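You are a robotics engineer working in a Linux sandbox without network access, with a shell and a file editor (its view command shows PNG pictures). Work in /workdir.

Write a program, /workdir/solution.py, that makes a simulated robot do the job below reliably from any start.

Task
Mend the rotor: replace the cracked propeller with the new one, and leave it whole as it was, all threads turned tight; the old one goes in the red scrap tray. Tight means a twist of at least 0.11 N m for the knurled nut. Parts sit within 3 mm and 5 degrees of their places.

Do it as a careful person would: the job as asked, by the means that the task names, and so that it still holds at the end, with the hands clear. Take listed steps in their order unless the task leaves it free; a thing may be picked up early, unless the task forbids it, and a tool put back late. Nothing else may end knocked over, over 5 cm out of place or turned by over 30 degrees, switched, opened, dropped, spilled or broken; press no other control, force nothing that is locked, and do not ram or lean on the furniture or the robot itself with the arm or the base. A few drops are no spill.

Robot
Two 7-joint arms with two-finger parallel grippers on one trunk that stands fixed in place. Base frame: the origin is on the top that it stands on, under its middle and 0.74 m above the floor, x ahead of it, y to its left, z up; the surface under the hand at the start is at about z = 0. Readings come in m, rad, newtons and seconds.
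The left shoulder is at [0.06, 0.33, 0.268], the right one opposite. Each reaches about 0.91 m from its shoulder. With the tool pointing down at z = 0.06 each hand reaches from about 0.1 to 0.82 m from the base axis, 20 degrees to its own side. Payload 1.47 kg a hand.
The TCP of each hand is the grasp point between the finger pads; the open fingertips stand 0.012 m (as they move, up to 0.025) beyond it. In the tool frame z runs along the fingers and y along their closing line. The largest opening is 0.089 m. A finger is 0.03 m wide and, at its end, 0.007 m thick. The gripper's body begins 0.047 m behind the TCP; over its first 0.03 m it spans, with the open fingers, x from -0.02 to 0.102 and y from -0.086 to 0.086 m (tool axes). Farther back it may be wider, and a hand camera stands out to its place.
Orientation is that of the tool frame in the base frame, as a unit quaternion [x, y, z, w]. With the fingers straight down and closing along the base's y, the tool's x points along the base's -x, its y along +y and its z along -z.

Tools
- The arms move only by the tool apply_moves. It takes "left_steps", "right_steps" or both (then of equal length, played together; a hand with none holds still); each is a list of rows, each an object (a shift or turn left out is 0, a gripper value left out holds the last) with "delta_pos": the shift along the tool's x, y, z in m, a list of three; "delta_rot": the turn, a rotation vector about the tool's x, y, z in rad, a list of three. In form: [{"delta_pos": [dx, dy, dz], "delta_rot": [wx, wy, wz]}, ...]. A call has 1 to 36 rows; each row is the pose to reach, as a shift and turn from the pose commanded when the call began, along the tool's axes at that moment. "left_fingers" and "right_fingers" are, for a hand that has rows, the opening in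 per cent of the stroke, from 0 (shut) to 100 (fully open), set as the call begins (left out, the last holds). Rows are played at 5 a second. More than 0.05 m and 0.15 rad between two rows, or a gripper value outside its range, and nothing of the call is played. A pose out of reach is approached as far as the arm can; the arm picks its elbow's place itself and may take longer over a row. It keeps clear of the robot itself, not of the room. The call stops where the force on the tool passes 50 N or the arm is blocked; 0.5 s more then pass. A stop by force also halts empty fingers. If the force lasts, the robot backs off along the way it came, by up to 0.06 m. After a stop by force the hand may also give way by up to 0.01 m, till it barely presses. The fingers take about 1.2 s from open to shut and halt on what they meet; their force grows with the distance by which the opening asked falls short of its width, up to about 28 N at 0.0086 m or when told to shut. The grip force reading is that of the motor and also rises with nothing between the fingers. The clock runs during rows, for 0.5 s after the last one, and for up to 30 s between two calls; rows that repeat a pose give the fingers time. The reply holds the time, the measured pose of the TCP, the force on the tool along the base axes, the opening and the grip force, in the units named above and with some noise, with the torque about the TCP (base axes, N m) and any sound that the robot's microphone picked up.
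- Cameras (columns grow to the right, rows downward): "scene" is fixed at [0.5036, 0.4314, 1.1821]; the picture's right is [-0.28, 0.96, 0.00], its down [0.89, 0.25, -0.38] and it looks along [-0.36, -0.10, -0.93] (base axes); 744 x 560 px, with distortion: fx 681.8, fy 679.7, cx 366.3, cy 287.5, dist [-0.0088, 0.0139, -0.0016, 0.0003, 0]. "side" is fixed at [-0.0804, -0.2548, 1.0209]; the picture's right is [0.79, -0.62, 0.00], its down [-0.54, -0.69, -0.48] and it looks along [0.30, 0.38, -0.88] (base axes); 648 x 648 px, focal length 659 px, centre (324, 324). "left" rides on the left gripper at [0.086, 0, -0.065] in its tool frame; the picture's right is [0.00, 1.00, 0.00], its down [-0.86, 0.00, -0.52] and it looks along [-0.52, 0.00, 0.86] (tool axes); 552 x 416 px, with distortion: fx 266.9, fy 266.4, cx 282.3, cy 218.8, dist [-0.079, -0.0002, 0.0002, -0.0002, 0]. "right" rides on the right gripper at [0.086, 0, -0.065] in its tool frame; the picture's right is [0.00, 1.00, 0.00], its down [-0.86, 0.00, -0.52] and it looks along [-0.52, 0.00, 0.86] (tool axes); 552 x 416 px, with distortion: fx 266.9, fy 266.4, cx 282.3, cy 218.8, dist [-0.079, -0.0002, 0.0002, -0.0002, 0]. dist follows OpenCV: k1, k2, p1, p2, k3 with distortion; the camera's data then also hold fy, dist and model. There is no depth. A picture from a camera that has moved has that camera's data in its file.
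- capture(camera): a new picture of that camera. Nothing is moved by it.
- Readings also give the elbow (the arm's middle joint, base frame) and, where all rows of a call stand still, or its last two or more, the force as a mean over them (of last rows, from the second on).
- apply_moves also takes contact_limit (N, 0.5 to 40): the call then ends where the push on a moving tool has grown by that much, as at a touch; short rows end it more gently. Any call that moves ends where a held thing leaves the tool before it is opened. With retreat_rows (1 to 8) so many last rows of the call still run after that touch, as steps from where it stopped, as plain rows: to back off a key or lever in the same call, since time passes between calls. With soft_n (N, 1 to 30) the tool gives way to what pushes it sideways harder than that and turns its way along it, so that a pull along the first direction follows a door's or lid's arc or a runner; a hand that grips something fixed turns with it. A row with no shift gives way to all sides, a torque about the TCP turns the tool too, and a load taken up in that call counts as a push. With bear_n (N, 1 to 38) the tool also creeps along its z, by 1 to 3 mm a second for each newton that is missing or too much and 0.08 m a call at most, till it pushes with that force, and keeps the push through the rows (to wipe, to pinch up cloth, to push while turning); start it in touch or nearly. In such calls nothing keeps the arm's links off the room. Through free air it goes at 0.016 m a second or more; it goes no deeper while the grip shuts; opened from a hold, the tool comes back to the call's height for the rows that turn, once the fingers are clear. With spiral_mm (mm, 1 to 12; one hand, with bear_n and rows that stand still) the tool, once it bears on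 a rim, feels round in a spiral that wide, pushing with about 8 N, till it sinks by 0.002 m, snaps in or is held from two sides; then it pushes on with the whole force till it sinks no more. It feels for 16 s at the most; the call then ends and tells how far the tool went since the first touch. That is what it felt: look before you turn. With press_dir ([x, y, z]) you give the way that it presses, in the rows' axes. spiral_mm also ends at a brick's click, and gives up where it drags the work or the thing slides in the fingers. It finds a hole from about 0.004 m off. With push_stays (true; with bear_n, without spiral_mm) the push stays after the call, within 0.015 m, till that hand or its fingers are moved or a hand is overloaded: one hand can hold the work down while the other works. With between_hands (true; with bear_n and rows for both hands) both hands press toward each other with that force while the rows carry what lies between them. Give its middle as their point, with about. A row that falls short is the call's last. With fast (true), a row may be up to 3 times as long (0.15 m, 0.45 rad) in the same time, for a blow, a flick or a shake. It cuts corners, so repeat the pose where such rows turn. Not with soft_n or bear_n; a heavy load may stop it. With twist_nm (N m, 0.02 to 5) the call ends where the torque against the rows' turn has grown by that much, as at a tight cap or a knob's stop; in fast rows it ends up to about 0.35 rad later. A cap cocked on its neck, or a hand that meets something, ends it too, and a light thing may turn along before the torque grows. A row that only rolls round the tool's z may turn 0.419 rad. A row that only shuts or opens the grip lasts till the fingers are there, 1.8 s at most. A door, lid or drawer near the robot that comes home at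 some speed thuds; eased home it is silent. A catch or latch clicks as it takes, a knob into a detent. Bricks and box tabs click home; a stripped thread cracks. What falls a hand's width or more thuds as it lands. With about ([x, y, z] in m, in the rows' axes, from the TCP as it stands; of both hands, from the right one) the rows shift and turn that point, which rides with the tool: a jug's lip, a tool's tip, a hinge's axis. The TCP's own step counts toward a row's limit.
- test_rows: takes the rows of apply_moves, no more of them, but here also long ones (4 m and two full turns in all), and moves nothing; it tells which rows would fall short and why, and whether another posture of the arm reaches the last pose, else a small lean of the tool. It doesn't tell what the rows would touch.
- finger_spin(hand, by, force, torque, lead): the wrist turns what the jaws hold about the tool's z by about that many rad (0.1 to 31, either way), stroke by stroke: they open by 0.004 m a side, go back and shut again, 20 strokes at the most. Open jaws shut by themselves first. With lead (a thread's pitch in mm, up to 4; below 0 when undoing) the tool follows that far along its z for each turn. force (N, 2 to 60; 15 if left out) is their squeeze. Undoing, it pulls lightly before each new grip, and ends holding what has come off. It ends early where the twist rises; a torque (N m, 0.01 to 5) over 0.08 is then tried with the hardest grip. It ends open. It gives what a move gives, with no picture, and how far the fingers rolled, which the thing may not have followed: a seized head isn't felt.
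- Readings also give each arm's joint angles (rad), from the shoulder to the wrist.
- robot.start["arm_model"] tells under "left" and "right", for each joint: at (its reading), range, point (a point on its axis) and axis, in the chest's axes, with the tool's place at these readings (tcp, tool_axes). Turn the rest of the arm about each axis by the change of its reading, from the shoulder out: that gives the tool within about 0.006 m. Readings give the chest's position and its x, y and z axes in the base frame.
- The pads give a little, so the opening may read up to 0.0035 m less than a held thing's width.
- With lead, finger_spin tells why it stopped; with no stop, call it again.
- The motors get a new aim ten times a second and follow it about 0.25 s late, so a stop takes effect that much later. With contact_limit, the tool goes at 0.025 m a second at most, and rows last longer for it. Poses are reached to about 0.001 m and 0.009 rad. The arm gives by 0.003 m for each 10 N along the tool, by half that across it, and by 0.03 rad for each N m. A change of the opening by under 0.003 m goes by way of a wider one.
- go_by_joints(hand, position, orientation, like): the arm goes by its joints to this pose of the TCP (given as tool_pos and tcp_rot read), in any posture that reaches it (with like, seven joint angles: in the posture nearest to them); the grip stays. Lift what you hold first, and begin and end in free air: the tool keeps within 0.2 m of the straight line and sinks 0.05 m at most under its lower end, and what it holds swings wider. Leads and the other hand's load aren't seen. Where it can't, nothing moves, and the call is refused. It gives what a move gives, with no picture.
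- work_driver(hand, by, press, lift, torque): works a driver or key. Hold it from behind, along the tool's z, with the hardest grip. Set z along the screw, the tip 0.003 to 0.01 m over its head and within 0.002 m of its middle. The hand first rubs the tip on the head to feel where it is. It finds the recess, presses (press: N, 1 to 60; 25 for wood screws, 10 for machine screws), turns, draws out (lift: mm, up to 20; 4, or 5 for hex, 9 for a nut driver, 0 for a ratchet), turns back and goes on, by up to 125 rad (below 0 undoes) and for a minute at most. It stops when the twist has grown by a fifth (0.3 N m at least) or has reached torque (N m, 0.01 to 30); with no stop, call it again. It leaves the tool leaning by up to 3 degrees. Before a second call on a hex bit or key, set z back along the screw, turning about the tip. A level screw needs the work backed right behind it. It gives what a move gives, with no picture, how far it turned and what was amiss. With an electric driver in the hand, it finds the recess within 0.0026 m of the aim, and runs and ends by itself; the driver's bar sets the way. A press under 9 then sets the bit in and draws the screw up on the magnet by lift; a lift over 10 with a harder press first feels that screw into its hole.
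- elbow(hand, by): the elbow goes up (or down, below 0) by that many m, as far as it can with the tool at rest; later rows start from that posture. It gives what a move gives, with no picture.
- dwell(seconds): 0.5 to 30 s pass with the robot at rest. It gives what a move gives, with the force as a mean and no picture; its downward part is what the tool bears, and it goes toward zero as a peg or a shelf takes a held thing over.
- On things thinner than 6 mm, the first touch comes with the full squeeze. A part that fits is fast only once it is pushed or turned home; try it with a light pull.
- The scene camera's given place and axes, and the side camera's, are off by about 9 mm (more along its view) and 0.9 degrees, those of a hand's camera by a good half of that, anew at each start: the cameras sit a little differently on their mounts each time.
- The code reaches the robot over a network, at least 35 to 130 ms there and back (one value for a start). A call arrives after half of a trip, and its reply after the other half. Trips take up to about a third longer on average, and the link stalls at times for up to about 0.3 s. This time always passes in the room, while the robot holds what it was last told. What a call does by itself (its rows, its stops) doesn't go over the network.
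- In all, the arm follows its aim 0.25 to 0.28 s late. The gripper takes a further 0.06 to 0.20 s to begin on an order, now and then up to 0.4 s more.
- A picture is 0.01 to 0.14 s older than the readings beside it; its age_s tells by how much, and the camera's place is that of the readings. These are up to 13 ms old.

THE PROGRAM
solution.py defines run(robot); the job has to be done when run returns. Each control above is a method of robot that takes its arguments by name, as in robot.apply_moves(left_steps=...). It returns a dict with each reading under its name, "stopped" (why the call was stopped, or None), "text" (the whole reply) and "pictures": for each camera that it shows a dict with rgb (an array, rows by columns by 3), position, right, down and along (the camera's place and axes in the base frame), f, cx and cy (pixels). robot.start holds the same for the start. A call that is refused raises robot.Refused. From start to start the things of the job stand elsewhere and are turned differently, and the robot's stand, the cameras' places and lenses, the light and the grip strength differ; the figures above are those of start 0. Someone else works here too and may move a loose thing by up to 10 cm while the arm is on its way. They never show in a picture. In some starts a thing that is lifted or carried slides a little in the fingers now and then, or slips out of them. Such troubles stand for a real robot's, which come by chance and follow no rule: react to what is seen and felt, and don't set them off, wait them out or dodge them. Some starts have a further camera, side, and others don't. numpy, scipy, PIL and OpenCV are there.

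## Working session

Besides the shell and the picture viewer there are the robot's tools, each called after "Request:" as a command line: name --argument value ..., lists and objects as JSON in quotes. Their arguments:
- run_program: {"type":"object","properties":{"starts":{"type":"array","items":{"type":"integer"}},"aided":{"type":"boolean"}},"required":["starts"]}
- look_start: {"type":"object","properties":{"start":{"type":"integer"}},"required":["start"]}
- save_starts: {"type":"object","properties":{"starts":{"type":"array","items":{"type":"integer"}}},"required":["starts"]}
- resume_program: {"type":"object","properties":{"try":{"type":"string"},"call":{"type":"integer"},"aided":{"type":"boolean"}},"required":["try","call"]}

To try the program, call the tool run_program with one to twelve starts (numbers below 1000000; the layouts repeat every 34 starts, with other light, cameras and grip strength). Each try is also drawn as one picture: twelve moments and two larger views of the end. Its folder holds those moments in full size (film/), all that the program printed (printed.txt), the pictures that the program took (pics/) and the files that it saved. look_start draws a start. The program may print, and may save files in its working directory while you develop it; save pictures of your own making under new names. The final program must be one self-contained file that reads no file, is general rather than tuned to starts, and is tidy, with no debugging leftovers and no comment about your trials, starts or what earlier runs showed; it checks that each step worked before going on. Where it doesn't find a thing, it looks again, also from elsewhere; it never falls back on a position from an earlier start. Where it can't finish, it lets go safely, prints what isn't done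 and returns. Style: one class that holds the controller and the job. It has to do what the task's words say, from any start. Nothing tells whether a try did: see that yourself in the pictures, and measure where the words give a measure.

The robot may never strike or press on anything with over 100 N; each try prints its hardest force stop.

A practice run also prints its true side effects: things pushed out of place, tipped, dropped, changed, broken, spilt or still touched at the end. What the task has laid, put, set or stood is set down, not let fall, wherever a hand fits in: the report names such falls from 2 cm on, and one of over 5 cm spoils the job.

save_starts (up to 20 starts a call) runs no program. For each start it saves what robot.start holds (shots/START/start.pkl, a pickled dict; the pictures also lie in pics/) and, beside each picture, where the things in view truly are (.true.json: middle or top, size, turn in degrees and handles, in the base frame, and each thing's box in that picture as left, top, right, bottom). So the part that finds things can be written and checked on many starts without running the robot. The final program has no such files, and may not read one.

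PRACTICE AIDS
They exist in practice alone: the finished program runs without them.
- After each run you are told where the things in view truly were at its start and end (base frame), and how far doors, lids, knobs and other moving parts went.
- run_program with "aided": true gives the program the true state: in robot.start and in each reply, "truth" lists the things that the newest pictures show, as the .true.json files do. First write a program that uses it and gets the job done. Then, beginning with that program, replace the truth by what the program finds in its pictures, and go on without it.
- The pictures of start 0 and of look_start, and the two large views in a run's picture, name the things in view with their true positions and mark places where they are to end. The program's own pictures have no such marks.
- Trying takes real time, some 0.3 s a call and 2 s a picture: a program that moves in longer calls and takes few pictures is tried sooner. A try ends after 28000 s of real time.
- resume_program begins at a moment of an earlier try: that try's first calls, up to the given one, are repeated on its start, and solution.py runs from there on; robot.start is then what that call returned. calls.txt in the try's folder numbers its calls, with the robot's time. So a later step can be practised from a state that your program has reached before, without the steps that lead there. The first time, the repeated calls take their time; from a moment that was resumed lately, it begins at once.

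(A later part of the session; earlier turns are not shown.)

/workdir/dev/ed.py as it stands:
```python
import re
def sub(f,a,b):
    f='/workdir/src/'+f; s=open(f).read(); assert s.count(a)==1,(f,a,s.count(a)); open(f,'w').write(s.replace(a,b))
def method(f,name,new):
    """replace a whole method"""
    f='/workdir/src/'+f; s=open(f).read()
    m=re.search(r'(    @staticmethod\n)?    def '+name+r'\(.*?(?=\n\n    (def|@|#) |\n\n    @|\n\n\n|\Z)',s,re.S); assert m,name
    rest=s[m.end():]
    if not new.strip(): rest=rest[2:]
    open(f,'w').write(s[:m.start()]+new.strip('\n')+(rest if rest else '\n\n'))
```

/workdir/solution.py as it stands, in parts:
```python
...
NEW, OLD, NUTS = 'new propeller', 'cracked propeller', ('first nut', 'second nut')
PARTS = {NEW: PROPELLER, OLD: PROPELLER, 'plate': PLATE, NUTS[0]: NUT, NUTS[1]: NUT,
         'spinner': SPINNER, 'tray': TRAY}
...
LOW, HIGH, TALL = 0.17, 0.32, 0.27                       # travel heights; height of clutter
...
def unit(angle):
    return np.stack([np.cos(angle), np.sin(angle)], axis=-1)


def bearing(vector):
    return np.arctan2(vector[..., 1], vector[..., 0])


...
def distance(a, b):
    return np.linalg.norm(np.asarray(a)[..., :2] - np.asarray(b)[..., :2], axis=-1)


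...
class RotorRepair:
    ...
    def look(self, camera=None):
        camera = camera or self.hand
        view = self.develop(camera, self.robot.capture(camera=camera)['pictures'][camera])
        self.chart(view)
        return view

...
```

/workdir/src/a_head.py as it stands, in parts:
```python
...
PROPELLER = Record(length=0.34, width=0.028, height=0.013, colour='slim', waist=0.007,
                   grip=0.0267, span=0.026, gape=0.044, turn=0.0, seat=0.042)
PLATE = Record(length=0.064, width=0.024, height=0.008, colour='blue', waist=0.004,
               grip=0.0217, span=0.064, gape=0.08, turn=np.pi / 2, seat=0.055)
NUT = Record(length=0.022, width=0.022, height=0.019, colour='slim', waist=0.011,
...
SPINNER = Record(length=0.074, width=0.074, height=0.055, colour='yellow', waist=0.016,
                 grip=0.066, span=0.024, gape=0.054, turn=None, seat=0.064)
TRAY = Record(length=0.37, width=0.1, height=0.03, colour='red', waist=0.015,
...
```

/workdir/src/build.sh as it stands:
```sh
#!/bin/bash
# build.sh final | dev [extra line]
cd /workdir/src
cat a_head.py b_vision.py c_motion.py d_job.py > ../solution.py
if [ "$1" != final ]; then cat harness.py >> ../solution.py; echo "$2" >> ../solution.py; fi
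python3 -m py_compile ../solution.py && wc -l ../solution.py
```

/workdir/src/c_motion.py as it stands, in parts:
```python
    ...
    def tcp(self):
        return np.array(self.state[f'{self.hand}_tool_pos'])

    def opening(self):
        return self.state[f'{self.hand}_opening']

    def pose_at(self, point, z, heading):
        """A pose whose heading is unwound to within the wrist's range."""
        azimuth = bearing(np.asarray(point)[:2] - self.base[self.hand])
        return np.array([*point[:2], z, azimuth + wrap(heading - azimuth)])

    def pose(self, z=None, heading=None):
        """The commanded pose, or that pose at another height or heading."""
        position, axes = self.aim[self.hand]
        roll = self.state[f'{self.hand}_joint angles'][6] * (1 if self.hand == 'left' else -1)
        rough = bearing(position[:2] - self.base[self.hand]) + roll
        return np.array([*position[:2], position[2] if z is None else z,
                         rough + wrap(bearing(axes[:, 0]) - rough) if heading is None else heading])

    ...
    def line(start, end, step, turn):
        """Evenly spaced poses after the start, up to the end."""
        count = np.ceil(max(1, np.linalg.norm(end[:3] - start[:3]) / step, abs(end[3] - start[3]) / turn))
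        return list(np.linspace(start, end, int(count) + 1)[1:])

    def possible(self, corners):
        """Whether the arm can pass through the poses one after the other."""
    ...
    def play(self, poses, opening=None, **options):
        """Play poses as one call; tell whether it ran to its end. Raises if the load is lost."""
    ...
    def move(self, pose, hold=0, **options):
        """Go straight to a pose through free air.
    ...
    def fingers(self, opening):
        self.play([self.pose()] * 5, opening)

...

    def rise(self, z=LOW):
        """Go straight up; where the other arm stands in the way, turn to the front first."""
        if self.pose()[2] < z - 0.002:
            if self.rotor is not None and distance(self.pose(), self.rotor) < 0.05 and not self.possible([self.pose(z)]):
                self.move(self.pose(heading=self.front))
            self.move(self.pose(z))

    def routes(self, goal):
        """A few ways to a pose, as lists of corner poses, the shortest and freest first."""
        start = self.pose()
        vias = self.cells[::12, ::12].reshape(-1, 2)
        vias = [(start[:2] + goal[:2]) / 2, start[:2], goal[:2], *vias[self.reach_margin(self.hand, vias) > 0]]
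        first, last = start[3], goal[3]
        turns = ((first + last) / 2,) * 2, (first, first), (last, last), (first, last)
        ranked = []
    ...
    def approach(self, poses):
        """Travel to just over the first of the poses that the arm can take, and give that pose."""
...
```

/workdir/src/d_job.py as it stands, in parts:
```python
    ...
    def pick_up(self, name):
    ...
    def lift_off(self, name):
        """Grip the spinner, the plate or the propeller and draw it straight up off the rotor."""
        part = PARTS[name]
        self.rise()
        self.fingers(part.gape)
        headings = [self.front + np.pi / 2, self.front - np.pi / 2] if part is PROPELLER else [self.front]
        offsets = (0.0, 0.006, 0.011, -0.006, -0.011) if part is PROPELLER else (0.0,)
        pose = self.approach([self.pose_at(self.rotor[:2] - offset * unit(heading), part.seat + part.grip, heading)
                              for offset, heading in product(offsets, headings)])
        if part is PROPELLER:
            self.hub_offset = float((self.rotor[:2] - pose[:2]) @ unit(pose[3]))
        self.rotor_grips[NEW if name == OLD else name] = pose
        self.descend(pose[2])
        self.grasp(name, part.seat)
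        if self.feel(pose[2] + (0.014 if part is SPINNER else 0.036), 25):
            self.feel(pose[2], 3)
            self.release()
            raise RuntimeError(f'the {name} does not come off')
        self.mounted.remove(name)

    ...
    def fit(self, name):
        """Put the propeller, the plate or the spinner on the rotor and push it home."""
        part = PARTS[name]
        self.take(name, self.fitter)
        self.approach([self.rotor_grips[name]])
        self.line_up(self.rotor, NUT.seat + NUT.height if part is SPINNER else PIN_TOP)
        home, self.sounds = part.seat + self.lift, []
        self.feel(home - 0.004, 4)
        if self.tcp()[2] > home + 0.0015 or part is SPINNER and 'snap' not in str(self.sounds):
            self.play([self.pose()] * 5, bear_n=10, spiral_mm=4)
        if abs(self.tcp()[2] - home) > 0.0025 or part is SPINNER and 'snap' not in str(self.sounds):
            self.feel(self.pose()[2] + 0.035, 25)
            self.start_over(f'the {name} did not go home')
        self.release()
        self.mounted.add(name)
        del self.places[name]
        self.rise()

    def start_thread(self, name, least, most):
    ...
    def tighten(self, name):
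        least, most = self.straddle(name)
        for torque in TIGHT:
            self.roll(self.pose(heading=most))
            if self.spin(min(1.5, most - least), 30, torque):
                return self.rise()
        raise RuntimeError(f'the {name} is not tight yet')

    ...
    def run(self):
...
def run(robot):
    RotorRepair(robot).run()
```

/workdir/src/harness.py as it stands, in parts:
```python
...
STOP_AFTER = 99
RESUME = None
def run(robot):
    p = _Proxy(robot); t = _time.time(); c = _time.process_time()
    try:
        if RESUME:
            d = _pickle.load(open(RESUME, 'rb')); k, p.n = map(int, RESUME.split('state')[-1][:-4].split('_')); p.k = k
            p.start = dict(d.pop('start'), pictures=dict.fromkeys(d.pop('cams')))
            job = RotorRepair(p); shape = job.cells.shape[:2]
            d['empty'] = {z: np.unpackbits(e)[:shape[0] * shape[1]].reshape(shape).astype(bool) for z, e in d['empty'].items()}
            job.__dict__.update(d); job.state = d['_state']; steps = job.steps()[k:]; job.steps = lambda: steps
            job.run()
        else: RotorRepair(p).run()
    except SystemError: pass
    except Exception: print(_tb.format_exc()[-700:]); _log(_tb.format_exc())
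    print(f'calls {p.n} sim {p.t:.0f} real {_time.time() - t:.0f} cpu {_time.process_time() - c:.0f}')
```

View /tmp/a.png

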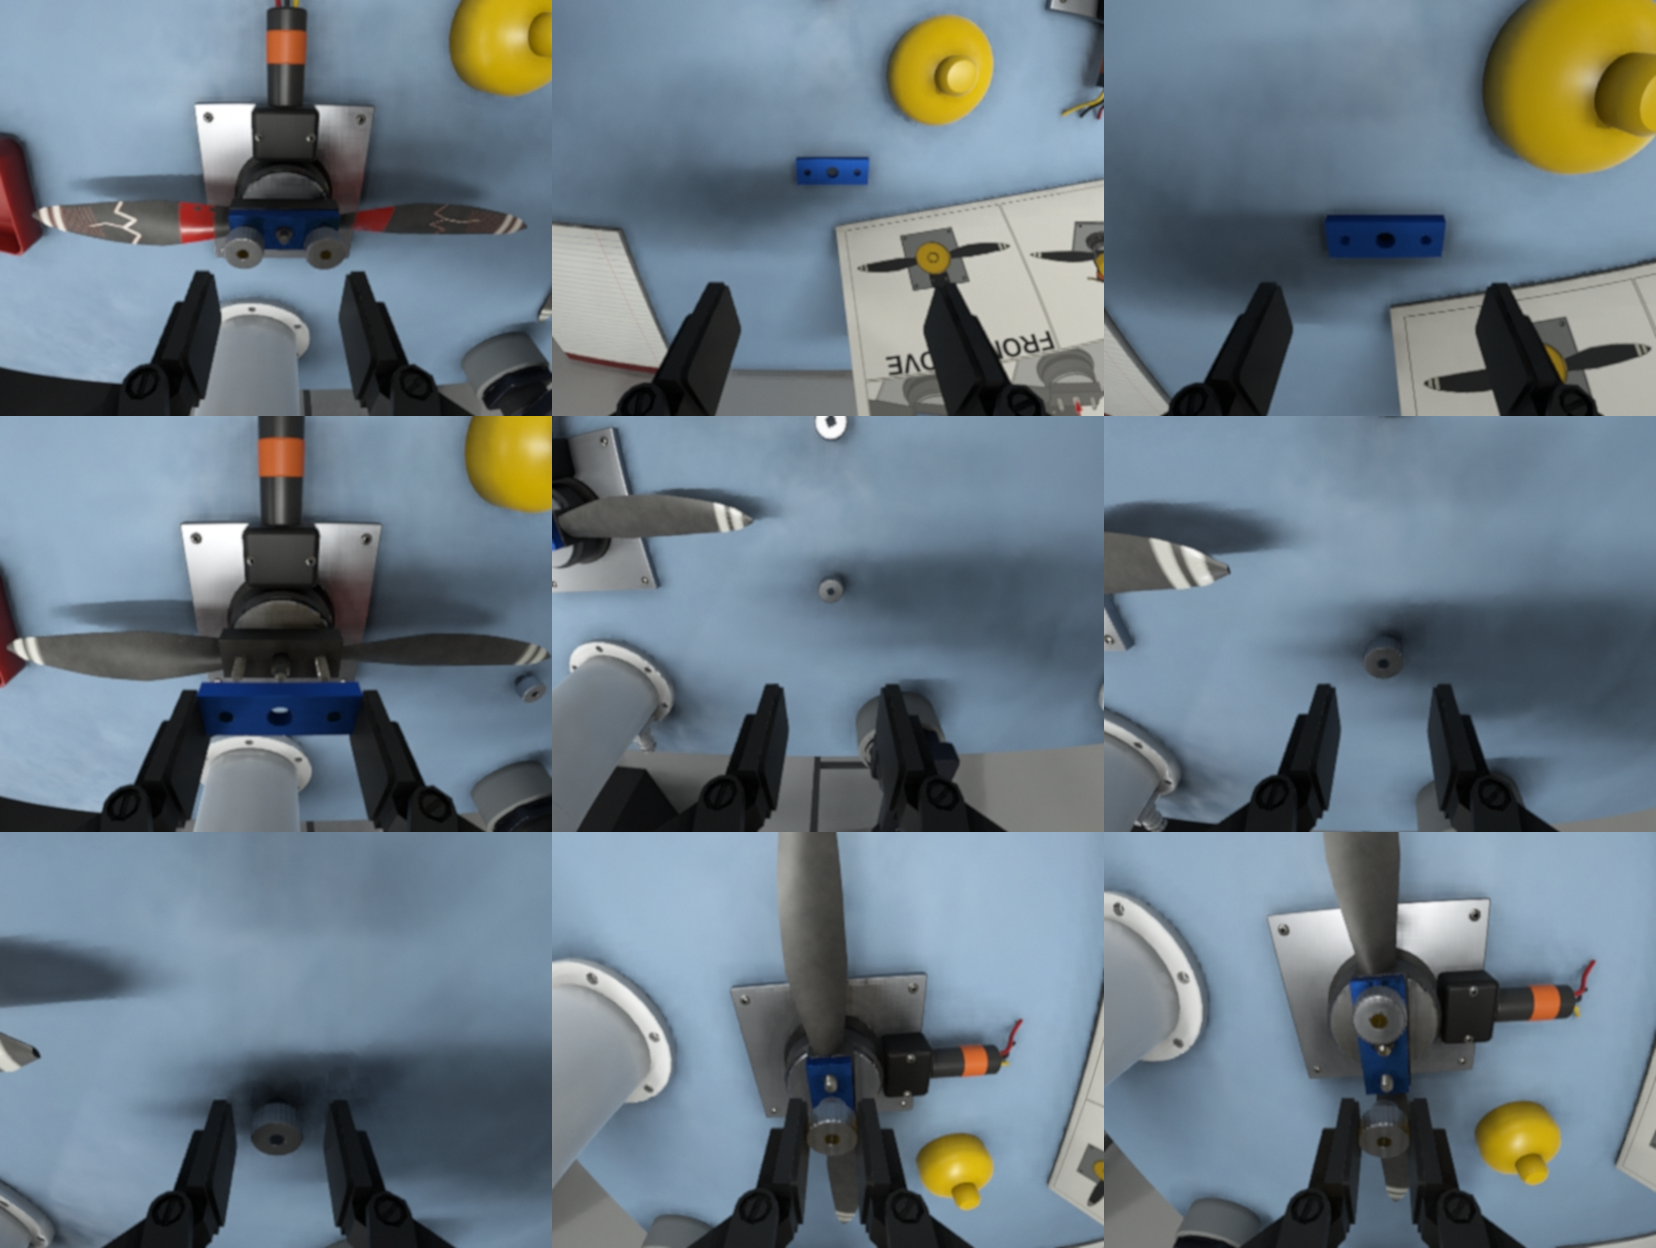

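```bash
cd /workdir; python3 - <<'E'
import sys; sys.path.insert(0,'dev')
from ed import *
method('c_motion.py','rise','''
    def rise(self, z=LOW):
        """Go straight up; where the other arm is in the way, turn to the front and draw back."""
        if self.pose()[2] > z - 0.002:
            return
        if self.rotor is not None and distance(self.pose(), self.rotor) < 0.05 and not self.possible([self.pose(z)]):
            self.move(self.pose(heading=self.front))
        try:
            self.move(self.pose(z))
        except RuntimeError:
            if 'would meet' not in self.state['text']:
                raise
            self.move(self.pose(z) + [*(0.04 * unit(bearing(self.base[self.hand] - self.pose()[:2]))), 0, 0])
''')
sub('d_job.py','''        del self.places[name]
        self.rise()
''','''        del self.places[name]
''')
sub('d_job.py','''                return self.rise()
''','''                return
''')
sub('harness.py',"            job.run()\n","            EXPERIMENT(job) if EXPERIMENT else job.run()\n")
sub('harness.py',"RESUME = None\n","RESUME = EXPERIMENT = None\n")
E
cat > dev/exp.sh <<'E'
#!/bin/bash
# exp.sh run start stateNo file.py : build a resumed experiment; prints the call number
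cd /workdir; f=$(ls $PWD/runs/$1_start$2/state$3_*.pkl)
src/build.sh dev "TRIES=4; RESUME='$f'" >/dev/null; cat dev/xbase.py >> solution.py; [ -n "$4" ] && cat $4 >> solution.py; python3 -m py_compile solution.py; basename $f
E
chmod +x dev/exp.sh
cat > dev/xbase.py <<'E'

def tru(job, name):
    return [(t['name'], t.get('centre'), t['size'], t['yaw'], t.get('tilt')) for t in job.robot.truth if name in t['name']]
def drop(job, to=None, step=0.03):
    """let the load fall while moving to a pose, as a slip would"""
    name = job.load; job.load = None; here = job.pose()
    poses = job.line(here, to, step, 0.14) if to is not None else [here] * 3
    job.play(poses, job.opening() + 0.008)
    job.play([job.pose()] * 3, 0)
    job.places[name] = np.array([*job.tcp()[:2], job.pose()[3] - (PARTS[name].turn or 0.0)])
E
cat > /tmp/x.py <<'E'
def EXPERIMENT(job):
    rng=np.random.default_rng(1)
    name=NUTS[0]
    for i in range(8):
        job.pick_up(name)
        job.approach([job.pose_at(np.array([0.38,-0.05]),LOW,0.3)])
        d=rng.normal(size=2)*0.04 if i else np.zeros(2)
        drop(job, job.pose()+[*d,0,0] if i else None)
        job.fingers(0.04); job.look(); t=tru(job,'nut'); print(i,d,t)
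        t=min(t,key=lambda x:distance(x[1],job.pose()))
        job.places[name][:2]=t[1][:2]
        if t[4]: 
            job.approach([job.pose_at(np.array(t[1][:2]),0.08,0.3)]); job.move(job.pose(0.08)); job.look()
            job.move(job.pose(heading=1.8)); job.look(); break
E
dev/exp.sh 040 8 06 /tmp/x.py
```

```text
state06_149.pkl
```

Request:
resume_program --try "040_start8" --call 149 --aided true

```text
start 8: the program ran to its end; ended at 324 s after 45 calls; force stops 0; side effects: none; picture: runs/041_start8/film.png
truly, at the start (base frame, m): new propeller middle [0.243, -0.012, 0.007], turned -175.0 degrees; clamp plate middle [0.245, 0.3, 0.059], turned -90.0 degrees; spinner middle [0.245, 0.3, 0.091], turned -90.0 degrees; cracked propeller middle [0.245, 0.3, 0.049], turned -90.0 degrees; red scrap tray top [0.281, 0.692, 0.004], turned -103.0 degrees; rotor leaflet middle [0.552, 0.308, 0.133], turned -79.0 degrees
truly, at the end (base frame, m): new propeller middle [0.243, -0.012, 0.007], turned -175.0 degrees; clamp plate middle [0.245, 0.3, 0.059], turned -90.0 degrees; knurled nut middle [0.395, -0.072, 0.01], turned -164.0 degrees; knurled nut middle [0.245, 0.278, 0.073], turned -90.0 degrees; spinner middle [0.359, 0.16, 0.028], turned -120.0 degrees; cracked propeller middle [0.245, 0.3, 0.049], turned -90.0 degrees; red scrap tray top [0.281, 0.692, 0.004], turned -103.0 degrees; notepad middle [0.64, -0.27, 0.004], turned -96.0 degrees; rotor leaflet middle [0.552, 0.308, 0.133], turned -79.0 degrees; scrap tray middle [0.281, 0.692, 0.015], turned -103.0 degrees
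0 [0. 0.] [('knurled nut', [0.38, -0.05, 0.01], [0.022, 0.022, 0.019], -76.0, 0), ('knurled nut', [0.245, 0.278, 0.073], [0.022, 0.022, 0.019], -90.0, 0)]
1 [0.0138 0.0329] [('knurled nut', [0.395, -0.072, 0.01], [0.022, 0.022, 0.019], -164.0, 180), ('knurled nut', [0.245, 0.278, 0.073], [0.022, 0.022, 0.019], -90.0, 0)]
calls 194 sim 324 real 46 cpu 4
```

```bash
cd /workdir; python3 - <<'E'
import cv2,numpy as np,glob
fs=sorted(glob.glob('runs/041_start8/pics/*_right.png'))[-3:]
print(fs)
ims=[cv2.resize(cv2.imread(f)[130:330,180:380],None,fx=2.7,fy=2.7,interpolation=cv2.INTER_CUBIC) for f in fs]
cv2.imwrite('/tmp/a.png',np.hstack(ims))
E
```

```text
['runs/041_start8/pics/222_right.png', 'runs/041_start8/pics/226_right.png', 'runs/041_start8/pics/228_right.png']
```

View /tmp/a.png

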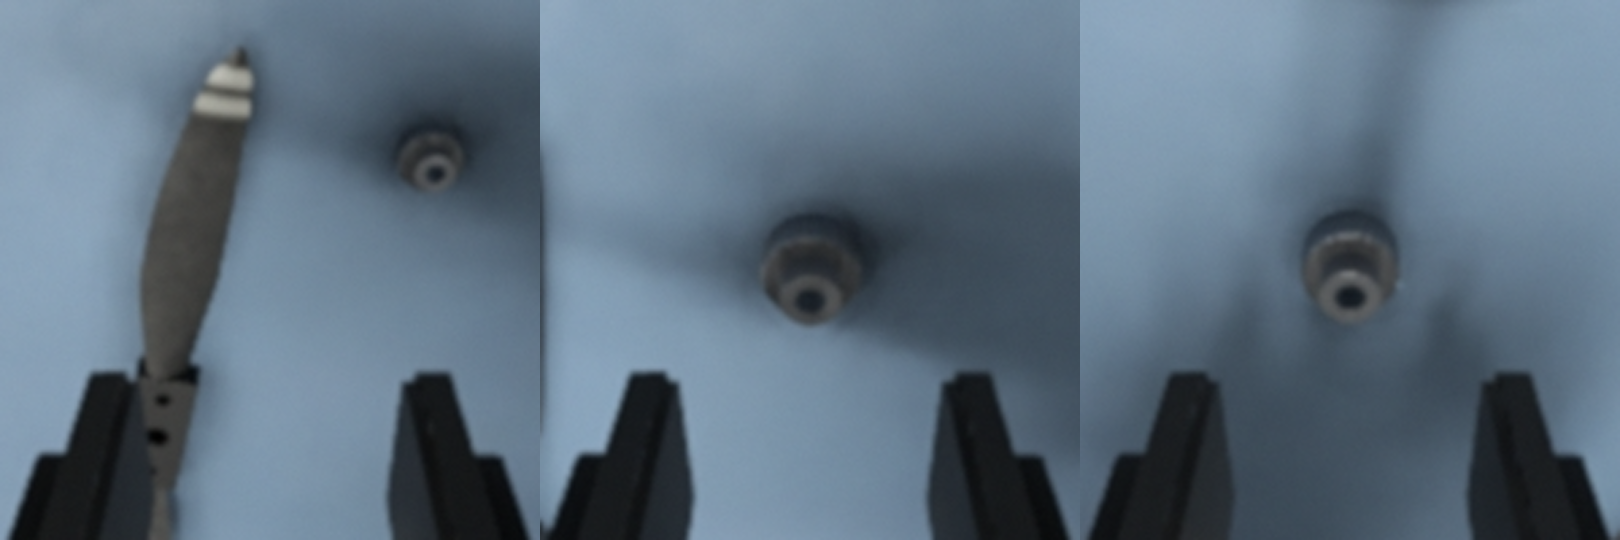

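```bash
cd /workdir; python3 - <<'E'
import sys; sys.path.insert(0,'dev')
from ed import *
sub('d_job.py','''        headings = [self.front + np.pi / 2, self.front - np.pi / 2] if part is PROPELLER else [self.front]
''','''        headings = self.front + np.array(part.approaches)
''')
sub('a_head.py',"turn=0.0, seat=0.042)","turn=0.0, seat=0.042, approaches=(np.pi / 2, -np.pi / 2))")
sub('a_head.py',"turn=np.pi / 2, seat=0.055)","turn=np.pi / 2, seat=0.055, approaches=(0.0,))")
sub('a_head.py',"turn=None, seat=0.064)","turn=None, seat=0.064, approaches=(0.09,))")
E
src/build.sh dev "TRIES=4"
```

```text
1233 ../solution.py
```

Request:
run_program --starts '[22,24,25,28,30,31,32,41,43,49,57,61]' --aided true

```text
start 22: the program ran to its end; ended at 1050 s after 579 calls; force stops 0; side effects: none; picture: runs/042_start22/film.png
truly, at the start (base frame, m): new propeller middle [0.189, 0.003, 0.007], turned 111.0 degrees; spinner middle [0.245, 0.3, 0.091], turned -90.0 degrees; cracked propeller middle [0.245, 0.3, 0.049], turned -90.0 degrees; red scrap tray top [0.234, 0.733, 0.004], turned -91.0 degrees; rotor leaflet middle [0.509, 0.311, 0.133], turned -91.0 degrees; scrap tray middle [0.234, 0.733, 0.015], turned -91.0 degrees
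truly, at the end (base frame, m): new propeller middle [0.245, 0.3, 0.049], turned -90.0 degrees; spinner middle [0.245, 0.3, 0.091], turned -90.0 degrees; cracked propeller middle [0.237, 0.732, 0.011], turned -91.0 degrees; red scrap tray top [0.234, 0.733, 0.004], turned -91.0 degrees; rotor leaflet middle [0.509, 0.311, 0.133], turned -91.0 degrees; scrap tray middle [0.234, 0.733, 0.015], turned -91.0 degrees
The rotor is mended and the cracked propeller lies in the scrap tray.
calls 579 sim 1050 real 1115 cpu 40

start 24: the program ran to its end; ended at 608 s after 373 calls; force stops 0; side effects: rotor old was dropped, not set down; picture: runs/042_start24/film.png
truly, at the start (base frame, m): new propeller middle [0.186, 0.016, 0.007], turned -49.0 degrees; spinner middle [0.245, 0.3, 0.091], turned -90.0 degrees; cracked propeller middle [0.245, 0.3, 0.049], turned -90.0 degrees; red scrap tray top [0.221, 0.693, 0.004], turned -108.0 degrees; rotor leaflet middle [0.532, 0.386, 0.133], turned -88.0 degrees; scrap tray middle [0.221, 0.693, 0.015], turned -108.0 degrees
truly, at the end (base frame, m): new propeller middle [0.186, 0.016, 0.007], turned -49.0 degrees; clamp plate middle [0.181, 0.161, 0.004], turned -90.0 degrees; knurled nut middle [0.339, -0.02, 0.01], turned -111.0 degrees; knurled nut middle [0.421, -0.02, 0.01], turned -159.0 degrees; spinner middle [0.361, 0.177, 0.028], turned -127.0 degrees; cracked propeller middle [0.271, 0.221, 0.011], turned -165.0 degrees; red scrap tray top [0.221, 0.693, 0.004], turned -108.0 degrees; rotor leaflet middle [0.532, 0.386, 0.133], turned -88.0 degrees; notepad middle [0.64, -0.27, 0.004], turned -96.0 degrees
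Trying again: the second nut slipped out of the fingers.
Trying again: the second nut has moved.
Trying again: the views of the hand camera disagree.
Trying again: the views of the hand camera disagree.
Trying again: the cracked propeller slipped out of the fingers.
Stopped: the arm was stopped on its way. Not done: scrap the cracked propeller; fit the new propeller; fit the plate; screw on the first nut; screw on the second nut; tighten the first nut; tighten the second nut; fit the spinner.
calls 373 sim 608 real 669 cpu 34

start 25: the program ran to its end; ended at 1071 s after 600 calls; force stops 0; side effects: none; picture: runs/042_start25/film.png
truly, at the start (base frame, m): new propeller middle [0.228, 0.038, 0.007], turned -136.0 degrees; clamp plate middle [0.195, 0.25, 0.059], turned -90.0 degrees; spinner middle [0.195, 0.25, 0.091], turned -90.0 degrees; cracked propeller middle [0.195, 0.25, 0.049], turned -90.0 degrees; red scrap tray top [0.122, 0.675, 0.004], turned -74.0 degrees; rotor leaflet middle [0.529, 0.221, 0.133], turned -98.0 degrees
truly, at the end (base frame, m): new propeller middle [0.195, 0.25, 0.049], turned -90.0 degrees; spinner middle [0.195, 0.25, 0.091], turned -91.0 degrees; cracked propeller middle [0.125, 0.675, 0.011], turned -74.0 degrees; red scrap tray top [0.122, 0.675, 0.004], turned -74.0 degrees; rotor leaflet middle [0.529, 0.221, 0.133], turned -98.0 degrees
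The rotor is mended and the cracked propeller lies in the scrap tray.
calls 600 sim 1071 real 1134 cpu 39

start 28: the program ran to its end; ended at 1088 s after 614 calls; force stops 0; side effects: none; picture: runs/042_start28/film.png
truly, at the start (base frame, m): new propeller middle [0.23, -0.142, 0.007], turned 49.0 degrees; spinner middle [0.195, 0.25, 0.091], turned -90.0 degrees; cracked propeller middle [0.195, 0.25, 0.049], turned -90.0 degrees; red scrap tray top [0.147, 0.643, 0.004], turned -87.0 degrees; rotor leaflet middle [0.533, 0.303, 0.133], turned -76.0 degrees; scrap tray middle [0.147, 0.643, 0.015], turned -87.0 degrees
truly, at the end (base frame, m): new propeller middle [0.195, 0.25, 0.049], turned 90.0 degrees; clamp plate middle [0.195, 0.25, 0.059], turned 91.0 degrees; knurled nut middle [0.195, 0.272, 0.073], turned 39.0 degrees; knurled nut middle [0.195, 0.228, 0.073], turned 38.0 degrees; spinner middle [0.195, 0.25, 0.091], turned -91.0 degrees; cracked propeller middle [0.152, 0.645, 0.011], turned -88.0 degrees; red scrap tray top [0.147, 0.643, 0.004], turned -87.0 degrees; rotor leaflet middle [0.533, 0.303, 0.133], turned -76.0 degrees
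The rotor is mended and the cracked propeller lies in the scrap tray.
calls 614 sim 1088 real 1151 cpu 42

start 30: the program ran to its end; ended at 1113 s after 597 calls; force stops 0; side effects: none; picture: runs/042_start30/film.png
truly, at the start (base frame, m): new propeller middle [0.322, -0.032, 0.007], turned 174.0 degrees; spinner middle [0.195, 0.25, 0.091], turned -90.0 degrees; cracked propeller middle [0.195, 0.25, 0.049], turned -90.0 degrees; red scrap tray top [0.154, 0.667, 0.004], turned -97.0 degrees; rotor leaflet middle [0.447, 0.37, 0.133], turned -85.0 degrees
truly, at the end (base frame, m): new propeller middle [0.195, 0.25, 0.049], turned -90.0 degrees; spinner middle [0.195, 0.25, 0.091], turned -91.0 degrees; cracked propeller middle [0.158, 0.665, 0.011], turned 83.0 degrees; red scrap tray top [0.154, 0.667, 0.004], turned -97.0 degrees; rotor leaflet middle [0.447, 0.37, 0.133], turned -85.0 degrees
The rotor is mended and the cracked propeller lies in the scrap tray.
calls 597 sim 1113 real 1151 cpu 41

start 31: the program ran to its end; ended at 1125 s after 592 calls; force stops 0; side effects: none; picture: runs/042_start31/film.png
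truly, at the start (base frame, m): new propeller middle [0.175, 0.025, 0.007], turned -81.0 degrees; clamp plate middle [0.195, 0.25, 0.059], turned -90.0 degrees; spinner middle [0.195, 0.25, 0.091], turned -90.0 degrees; cracked propeller middle [0.195, 0.25, 0.049], turned -90.0 degrees; red scrap tray top [0.13, 0.662, 0.004], turned -93.0 degrees; rotor leaflet middle [0.514, 0.322, 0.133], turned -76.0 degrees; scrap tray middle [0.13, 0.662, 0.015], turned -93.0 degrees
truly, at the end (base frame, m): new propeller middle [0.195, 0.25, 0.049], turned -90.0 degrees; clamp plate middle [0.195, 0.25, 0.059], turned -90.0 degrees; spinner middle [0.195, 0.25, 0.091], turned -91.0 degrees; cracked propeller middle [0.136, 0.662, 0.011], turned -93.0 degrees; red scrap tray top [0.13, 0.662, 0.004], turned -93.0 degrees; rotor leaflet middle [0.514, 0.322, 0.133], turned -76.0 degrees
The rotor is mended and the cracked propeller lies in the scrap tray.
calls 592 sim 1124 real 1161 cpu 40

start 32: the program ran to its end; ended at 951 s after 559 calls; force stops 0; side effects: none; picture: runs/042_start32/film.png
truly, at the start (base frame, m): new propeller middle [0.148, 0.012, 0.007], turned -73.0 degrees; spinner middle [0.245, 0.3, 0.091], turned -90.0 degrees; cracked propeller middle [0.245, 0.3, 0.049], turned -90.0 degrees; red scrap tray top [0.283, 0.73, 0.004], turned -100.0 degrees; rotor leaflet middle [0.538, 0.317, 0.133], turned -105.0 degrees
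truly, at the end (base frame, m): new propeller middle [0.245, 0.3, 0.049], turned 90.0 degrees; clamp plate middle [0.245, 0.3, 0.059], turned -90.0 degrees; knurled nut middle [0.245, 0.322, 0.073], turned -18.0 degrees; knurled nut middle [0.213, 0.199, 0.01], turned -108.0 degrees; spinner middle [0.341, -0.059, 0.028], turned -95.0 degrees; cracked propeller middle [0.288, 0.732, 0.011], turned 80.0 degrees; red scrap tray top [0.283, 0.73, 0.004], turned -100.0 degrees; rotor leaflet middle [0.538, 0.317, 0.133], turned -105.0 degrees; scrap tray middle [0.283, 0.73, 0.015], turned -100.0 degrees
Trying again: the second nut was not where it had been.
Trying again: the second nut was not where it had been.
Trying again: the second nut was not where it had been.
Stopped: the second nut was not where it had been. Not done: screw on the second nut; tighten the first nut; tighten the second nut; fit the spinner.
calls 559 sim 951 real 1032 cpu 46

start 41: the program ran to its end; ended at 711 s after 427 calls; force stops 0; side effects: none; picture: runs/042_start41/film.png
truly, at the start (base frame, m): new propeller middle [0.13, -0.583, 0.007], turned 78.0 degrees; clamp plate middle [0.195, -0.15, 0.059], turned -90.0 degrees; spinner middle [0.195, -0.15, 0.091], turned -90.0 degrees; cracked propeller middle [0.195, -0.15, 0.049], turned -90.0 degrees; red scrap tray top [0.217, 0.252, 0.004], turned -99.0 degrees; rotor leaflet middle [0.506, -0.175, 0.133], turned -98.0 degrees; notepad middle [0.59, -0.72, 0.004], turned -96.0 degrees
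truly, at the end (base frame, m): new propeller middle [0.195, -0.15, 0.049], turned 91.0 degrees; clamp plate middle [0.052, -0.117, 0.004], turned 8.0 degrees; knurled nut middle [0.301, -0.261, 0.01], turned -171.0 degrees; knurled nut middle [0.301, -0.34, 0.01], turned -175.0 degrees; spinner middle [0.3, 0.0, 0.028], turned -98.0 degrees; cracked propeller middle [0.21, 0.252, 0.011], turned -99.0 degrees; red scrap tray top [0.217, 0.252, 0.004], turned -99.0 degrees; rotor leaflet middle [0.506, -0.175, 0.133], turned -98.0 degrees
Trying again: the new propeller did not go home.
Trying again: the plate slipped out of the fingers.
Trying again: the left arm cannot get to where it is needed.
Trying again: the left arm cannot get to where it is needed.
Stopped: the left arm cannot get to where it is needed. Not done: fit the plate; screw on the first nut; screw on the second nut; tighten the first nut; tighten the second nut; fit the spinner.
calls 427 sim 711 real 838 cpu 36

start 43: the program ran to its end; ended at 978 s after 517 calls; force stops 0; side effects: none; picture: runs/042_start43/film.png
truly, at the start (base frame, m): new propeller middle [0.401, -0.539, 0.007], turned -13.0 degrees; clamp plate middle [0.315, -0.251, 0.059], turned -45.0 degrees; spinner middle [0.315, -0.251, 0.091], turned -45.0 degrees; cracked propeller middle [0.315, -0.251, 0.049], turned -45.0 degrees; red scrap tray top [0.16, 0.061, 0.004], turned -46.0 degrees; rotor leaflet middle [0.573, -0.139, 0.133], turned -45.0 degrees; scrap tray middle [0.16, 0.061, 0.015], turned -46.0 degrees
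truly, at the end (base frame, m): new propeller middle [0.315, -0.251, 0.049], turned 135.0 degrees; clamp plate middle [0.315, -0.251, 0.059], turned -44.0 degrees; spinner middle [0.315, -0.251, 0.091], turned -45.0 degrees; cracked propeller middle [0.155, 0.056, 0.011], turned 135.0 degrees; red scrap tray top [0.16, 0.061, 0.004], turned -46.0 degrees; rotor leaflet middle [0.573, -0.139, 0.133], turned -45.0 degrees; scrap tray middle [0.16, 0.061, 0.015], turned -46.0 degrees
The rotor is mended and the cracked propeller lies in the scrap tray.
calls 517 sim 978 real 1038 cpu 39

start 49: the program ran to its end; ended at 1172 s after 687 calls; force stops 0; side effects: none; picture: runs/042_start49/film.png
truly, at the start (base frame, m): new propeller middle [0.262, -0.096, 0.007], turned -173.0 degrees; clamp plate middle [0.195, 0.3, 0.059], turned -90.0 degrees; spinner middle [0.195, 0.3, 0.091], turned -90.0 degrees; cracked propeller middle [0.195, 0.3, 0.049], turned -90.0 degrees; red scrap tray top [0.252, 0.675, 0.004], turned -84.0 degrees; rotor leaflet middle [0.527, 0.294, 0.133], turned -102.0 degrees; scrap tray middle [0.252, 0.675, 0.015], turned -84.0 degrees
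truly, at the end (base frame, m): new propeller middle [0.195, 0.3, 0.049], turned -90.0 degrees; clamp plate middle [0.195, 0.3, 0.059], turned -90.0 degrees; knurled nut middle [0.195, 0.278, 0.073], turned 36.0 degrees; spinner middle [0.195, 0.3, 0.091], turned -90.0 degrees; cracked propeller middle [0.257, 0.677, 0.011], turned 96.0 degrees; red scrap tray top [0.252, 0.675, 0.004], turned -84.0 degrees; rotor leaflet middle [0.527, 0.294, 0.133], turned -102.0 degrees; scrap tray middle [0.252, 0.675, 0.015], turned -84.0 degrees
The rotor is mended and the cracked propeller lies in the scrap tray.
calls 687 sim 1172 real 1232 cpu 45

start 57: the program ran to its end; ended at 1225 s after 682 calls; force stops 0; side effects: none; picture: runs/042_start57/film.png
truly, at the start (base frame, m): new propeller middle [0.189, -0.141, 0.007], turned 95.0 degrees; clamp plate middle [0.195, 0.3, 0.059], turned -90.0 degrees; spinner middle [0.195, 0.3, 0.091], turned -90.0 degrees; cracked propeller middle [0.195, 0.3, 0.049], turned -90.0 degrees; red scrap tray top [0.234, 0.686, 0.004], turned -79.0 degrees; scrap tray middle [0.234, 0.686, 0.015], turned -79.0 degrees
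truly, at the end (base frame, m): new propeller middle [0.195, 0.3, 0.049], turned -90.0 degrees; clamp plate middle [0.195, 0.3, 0.059], turned -89.0 degrees; knurled nut middle [0.195, 0.278, 0.073], turned 39.0 degrees; spinner middle [0.195, 0.3, 0.091], turned -91.0 degrees; cracked propeller middle [0.24, 0.686, 0.011], turned -79.0 degrees; red scrap tray top [0.234, 0.686, 0.004], turned -79.0 degrees; rotor leaflet middle [0.503, 0.41, 0.133], turned -80.0 degrees; scrap tray middle [0.234, 0.686, 0.015], turned -79.0 degrees
Trying again: the arm was stopped on its way.
The rotor is mended and the cracked propeller lies in the scrap tray.
calls 682 sim 1225 real 1261 cpu 47

start 61: the program ran to its end; ended at 985 s after 538 calls; force stops 0; side effects: none; picture: runs/042_start61/film.png
truly, at the start (base frame, m): new propeller middle [0.262, -0.384, 0.007], turned -71.0 degrees; clamp plate middle [0.195, -0.15, 0.059], turned -90.0 degrees; spinner middle [0.195, -0.15, 0.091], turned -90.0 degrees; cracked propeller middle [0.195, -0.15, 0.049], turned -90.0 degrees; red scrap tray top [0.223, 0.24, 0.004], turned -102.0 degrees; rotor leaflet middle [0.494, -0.251, 0.133], turned -86.0 degrees; notepad middle [0.59, -0.72, 0.004], turned -96.0 degrees
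truly, at the end (base frame, m): new propeller middle [0.195, -0.15, 0.049], turned -90.0 degrees; clamp plate middle [0.195, -0.149, 0.059], turned 89.0 degrees; spinner middle [0.195, -0.15, 0.091], turned -90.0 degrees; cracked propeller middle [0.216, 0.242, 0.011], turned -102.0 degrees; red scrap tray top [0.223, 0.24, 0.004], turned -102.0 degrees; rotor leaflet middle [0.494, -0.251, 0.133], turned -86.0 degrees
The rotor is mended and the cracked propeller lies in the scrap tray.
calls 538 sim 984 real 1074 cpu 38
```

```bash
cd /workdir; cat > dev/why.sh <<'E'
#!/bin/bash
# why.sh run start [nth=1] [before=12] [after=0]
f=/workdir/runs/$1_start$2/log.txt
n=$(grep -n '^!!' $f | sed -n "${3:-1}p" | cut -d: -f1)
sed -n "$((n-${4:-12})),$((n+${5:-0}))p" $f | sed 's/hand would fall short: //; s/another posture of the arm reaches the last pose/OTHER/; s/no clear posture reaches the last pose from here/NONE/; s/ Mz [-0-9.]*//' | { [ -z "$Q" ] && sed 's/ *q [-0-9. ]* E [-0-9. ]*$//' || cat; } | grep -v 'elbowR\|elbowL\|^>> use' | cut -c1-${W:-200}
E
grep -n '^!!' runs/042_start{24,32,41,57}/log.txt | cut -c1-140; dev/why.sh 042 24 1 8 28
```

```text
runs/042_start24/log.txt:238:!! park: RuntimeError the second nut slipped out of the fingers
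runs/042_start24/log.txt:249:!! pick_up: RuntimeError the second nut has moved
runs/042_start24/log.txt:366:!! calibrate: RuntimeError the views of the hand camera disagree
runs/042_start24/log.txt:392:!! calibrate: RuntimeError the views of the hand camera disagree
runs/042_start24/log.txt:436:!! scrap: RuntimeError the cracked propeller slipped out of the fingers
runs/042_start24/log.txt:456:!! pick_up: RuntimeError the arm was stopped on its way
runs/042_start32/log.txt:620:!! pick_up: RuntimeError the second nut was not where it had been
runs/042_start32/log.txt:656:!! pick_up: RuntimeError the second nut was not where it had been
runs/042_start32/log.txt:693:!! pick_up: RuntimeError the second nut was not where it had been
runs/042_start32/log.txt:731:!! pick_up: RuntimeError the second nut was not where it had been
runs/042_start41/log.txt:382:!! fit: RuntimeError the new propeller did not go home
runs/042_start41/log.txt:470:!! park: RuntimeError the plate slipped out of the fingers
runs/042_start41/log.txt:492:!! pick_up: RuntimeError the left arm cannot get to where it is needed
runs/042_start41/log.txt:505:!! pick_up: RuntimeError the left arm cannot get to where it is needed
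runs/042_start41/log.txt:518:!! pick_up: RuntimeError the left arm cannot get to where it is needed
runs/042_start57/log.txt:314:!! lift_off: RuntimeError the arm was stopped on its way
#201 t=358 R n=9  [0.2454, 0.2781, 0.1021] psi 86.4 F [-0.8, 0.4, -0.8] op 0.0215
#202 t=360 R n=5 {'cl': 5} [0.246, 0.2768, 0.1078] psi 86.1 F [0.8, 0.7, -0.3] op 0.0215
#204 t=361 R n=3  [0.2443, 0.2776, 0.1696] psi 86.2 F [-0.6, -0.3, 0.2] op 0.0215
>> park [right]
   = free_places second nut [right] -> [[ 0.42  -0.02   0.001],[0.18  0.16  0.001],[ 0.46  -0.02   0.001],[ 0.4   -0.06   0.001],[ 0.5   -0.02   0.001]]
#207 t=365 R n=6  [0.3185, 0.1394, 0.1689] psi 43.1 F [0.4, 0.0, 0.0] op 0.0215
#208 t=368 R n=9  [0.4209, -0.0204, 0.1713] psi 0.2 F [0.2, 0.2, -0.9] op 0.0 ['heard: thud', 'row 9: the held thing left the tool; c=m']
!! park: RuntimeError the second nut slipped out of the fingers
>> take_off second nut
>> pick_up second nut
#209 t=369 R n=5 {'f': 44.94} [0.4209, -0.0204, 0.1712] psi 0.2 F [0.2, 0.0, 0.8] op 0.0397
#211 t=371 R n=3  [0.421, -0.0203, 0.1691] psi 0.2 F [-0.7, 0.9, 0.5] op 0.0397
#212 capture right
   T knurled nut [0.407, 0.003, 0.01] -98.0 0;
   = measure right second nut [ 0.4209 -0.0204  0.004 ] -> [ 0.4188 -0.0064  0.004 ]
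#213 t=376 R n=5 {'cl': 5} [0.4183, -0.0071, 0.0741] psi 0.2 F [-0.2, -0.7, -0.3] op 0.0397
#214 capture right
   = measure right second nut [ 0.4188 -0.0064  0.004 ] -> [0.4067 0.002  0.004 ]
!! pick_up: RuntimeError the second nut has moved
>> take_off second nut
>> pick_up second nut
#215 t=377 R n=3  [0.4181, -0.0085, 0.1678] psi 0.2 F [0.0, 0.1, -0.1] op 0.0397
#216 t=378 R n=5 {'f': 44.94} [0.4186, -0.0083, 0.1678] psi 0.2 F [1.0, -0.2, -0.6] op 0.0397
#218 t=381 R n=4  [0.4128, -0.0021, 0.1702] psi 30.3 F [0.7, 0.9, -0.1] op 0.0397
#219 t=382 R n=6  [0.4064, 0.0021, 0.1694] psi 60.1 F [0.8, 0.2, 0.9] op 0.0397
#220 capture right
   = measure right second nut [0.4067 0.002  0.004 ] -> [0.4062 0.0012 0.004 ]
#221 t=387 R n=5 {'cl': 5} [0.4045, 0.0014, 0.0739] psi 60.0 F [-0.5, 0.1, -0.3] op 0.0397
#222 capture right
   = measure right second nut [0.4062 0.0012 0.004 ] -> [0.4067 0.0021 0.004 ]
#223 t=388 R n=3  [0.405, 0.0029, 0.0741] psi 60.0 F [-0.6, 0.1, 0.5] op 0.0397
#224 t=390 R n=1 {'cl': 5} [0.4052, 0.0026, 0.036] psi 60.0 F [1.2, 0.3, -0.6] op 0.0397
#225 t=392 R n=3 {'cl': 4} [0.4068, 0.0025, 0.0327] psi 60.0 F [-0.1, -0.4, -1.0] op 0.0397
#226 capture right
   = measure right second nut [0.4067 0.0021 0.004 ] -> [0.4068 0.0021 0.004 ]
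>> grasp second nut 0.0000
```

```bash
cd /workdir; dev/why.sh 042 24 3 32 0 | grep -v '^#.*capture'; echo ......;  dev/why.sh 042 24 5 10 22
```

```text
#279 t=494 R n=3  [0.4191, 0.058, 0.2858] psi 0.2 F [-0.4, 0.1, -0.5] op 0.0434
#280 t=495 R n=3  [0.4192, 0.0586, 0.4031] psi 0.3 F [0.0, 0.3, 0.8] op 0.0434
#281 t=496 R n=4  [0.4745, -0.0746, 0.3999] psi 7.2 F [0.2, -0.2, -0.1] op 0.0434
#282 t=498 R n=6  [0.5262, -0.2121, 0.3979] psi 14.3 F [-1.1, -0.6, -0.3] op 0.0434
#283 t=502 go_byL n=0  [0.3992, 0.4211, 0.4204] psi 169.8 F [0.0, -1.4, -0.3] op 0.0887
>> pick_up cracked propeller
#284 t=503 L n=5 {'f': 49.44} [0.3991, 0.4211, 0.4203] psi 169.8 F [0.0, 0.4, 0.3] op 0.044
#287 t=507 L n=8  [0.4049, 0.3002, 0.4211] psi 113.1 F [0.0, 0.3, 0.6] op 0.044
#288 t=509 L n=8  [0.4114, 0.1805, 0.4199] psi 56.7 F [0.1, -0.2, 0.0] op 0.044
#289 t=511 L n=8  [0.4186, 0.0592, 0.4216] psi -0.2 F [-0.1, 0.2, 0.2] op 0.044
#290 t=513 L n=4  [0.4175, 0.059, 0.2943] psi -0.1 F [0.4, 0.3, 0.3] op 0.044
#291 t=514 L n=6  [0.4162, 0.06, 0.1707] psi -0.1 F [-0.3, -0.1, -0.3] op 0.044
   = hole_pair left [ 0.4183  0.0601 -0.0004] 0.0130 0.0200 -> [[0.4005 0.0633] [0.4458 0.0619]]
   = measure left cracked propeller [ 0.4183  0.0601 -0.0004] -> [ 0.4231  0.0626 -0.0323]
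#294 t=517 L n=9  [0.4233, 0.063, 0.103] psi -51.8 F [0.6, 0.5, 0.7] op 0.044
   = hole_pair left [ 0.4231  0.0626 -0.0323] 0.0130 0.0200 -> [[0.4002 0.0595] [0.4454 0.0588]]
#297 t=521 L n=15  [0.4237, 0.0625, 0.1028] psi 51.8 F [1.5, -1.1, -0.3] op 0.044
   = hole_pair left [ 0.4231  0.0626 -0.0323] 0.0130 0.0200 -> [[0.3969 0.066 ] [0.4417 0.0648]]
#300 t=523 L n=9  [0.4232, 0.0627, 0.0628] psi -0.1 F [0.5, -0.4, 0.2] op 0.044
   = hole_pair left [ 0.4231  0.0626 -0.0323] 0.0130 0.0200 -> [[0.4223 0.0635] [0.4589 0.0569]]
#303 t=526 L n=10  [0.4238, 0.0625, 0.0633] psi -57.1 F [-0.1, 0.7, -0.5] op 0.044
   = hole_pair left [ 0.4231  0.0626 -0.0323] 0.0130 0.0200 -> [[0.3997 0.06  ] [0.4457 0.059 ]]
#306 t=530 L n=17  [0.4232, 0.0627, 0.0623] psi 57.1 F [-0.2, -0.5, -0.1] op 0.044
   = hole_pair left [ 0.4231  0.0626 -0.0323] 0.0130 0.0200 -> [[0.3955 0.0656] [0.4408 0.0644]]
!! calibrate: RuntimeError the views of the hand camera disagree
......
#354 t=583 L n=3 {'cl': 4} [0.4188, 0.0607, 0.027] psi -1.1 F [0.3, 0.3, -0.9] op 0.0438
#355 capture left
   = hole_pair left [ 0.4183  0.0606 -0.017 ] 0.0130 0.0060 -> [[0.397  0.0607] [0.441  0.0603]]
   = measure left cracked propeller [ 0.4183  0.0606 -0.017 ] -> [ 0.419   0.0605 -0.011 ]
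>> grasp cracked propeller 0.0000
#356 t=585 L n=5 {'f': 0.0} [0.4188, 0.0608, 0.0275] psi -1.1 F [-0.2, -0.7, -0.7] op 0.0259
>> draw_out [ 0.4183  0.0606 -0.017 ]
#357 t=587 L n=5  [0.4176, 0.0605, 0.1702] psi -1.1 F [0.8, 0.1, -0.3] op 0.0259
#359 t=589 L n=6  [0.2592, 0.1397, 0.1704] psi -1.1 F [-0.6, 0.0, -0.3] op 0.0259
#360 t=591 L n=7  [0.2561, 0.236, 0.1703] psi 26.3 F [-0.6, 0.0, -0.2] op 0.0001 ['heard: thud', 'row 5 (left hand): the held thing left the tool; c=m']
!! scrap: RuntimeError the cracked propeller slipped out of the fingers
>> scrap
>> pick_up cracked propeller
#361 t=592 L n=5 {'f': 49.44} [0.2563, 0.2355, 0.1699] psi 26.2 F [-0.4, -0.7, -0.4] op 0.0446
#363 t=594 L n=3  [0.2563, 0.2355, 0.1699] psi 26.2 F [-1.4, 0.6, 0.6] op 0.0446
#364 capture left
   T spinner [0.361, 0.177, 0.028] -127.0 0; cracked propeller [0.271, 0.221, 0.011] -165.0 161;
   = hole_pair left [0.2561 0.236  0.4599] 0.0130 0.0200 -> [[0.2475 0.213 ] [0.2907 0.2235]]
   = measure left cracked propeller [0.2561 0.236  0.4599] -> [0.2691 0.2182 0.2396]
#366 t=596 L n=4  [0.2697, 0.2173, 0.1696] psi 13.7 F [0.1, 0.6, 0.2] op 0.0446
#367 capture left
   = hole_pair left [0.2691 0.2182 0.2396] 0.0130 0.0200 -> [[0.2473 0.2142] [0.2905 0.2246]]
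   = measure left cracked propeller [0.2691 0.2182 0.2396] -> [0.2689 0.2194 0.2372]
#368 t=601 L n=5 {'cl': 5} [0.2676, 0.2181, 0.067] psi 13.2 F [0.0, -0.7, 0.1] op 0.0446
#369 capture left
   = hole_pair left [0.2689 0.2194 0.2372] 0.0130 0.0200 -> [[0.2462 0.2134] [0.29   0.2242]]
   = measure left cracked propeller [0.2689 0.2194 0.2372] -> [0.2681 0.2188 0.2428]
#370 t=602 L n=3  [0.2676, 0.2181, 0.0669] psi 13.7 F [0.8, 0.4, 0.8] op 0.0446
#371 t=605 L n=1 {'cl': 5} [0.2686, 0.2175, 0.0317] psi 13.7 F [0.2, 0.1, 0.9] op 0.0446 ['row 1 (left hand): touch']
!! pick_up: RuntimeError the arm was stopped on its way
#372 t=606 L n=5 {'f': 59.1} [0.2685, 0.2175, 0.0305] psi 13.7 F [-0.2, 0.4, -0.1] op 0.0524
#373 t=608 L n=6  [0.2673, 0.2185, 0.2404] psi 13.7 F [0.6, -0.6, -0.5] op 0.0524
```

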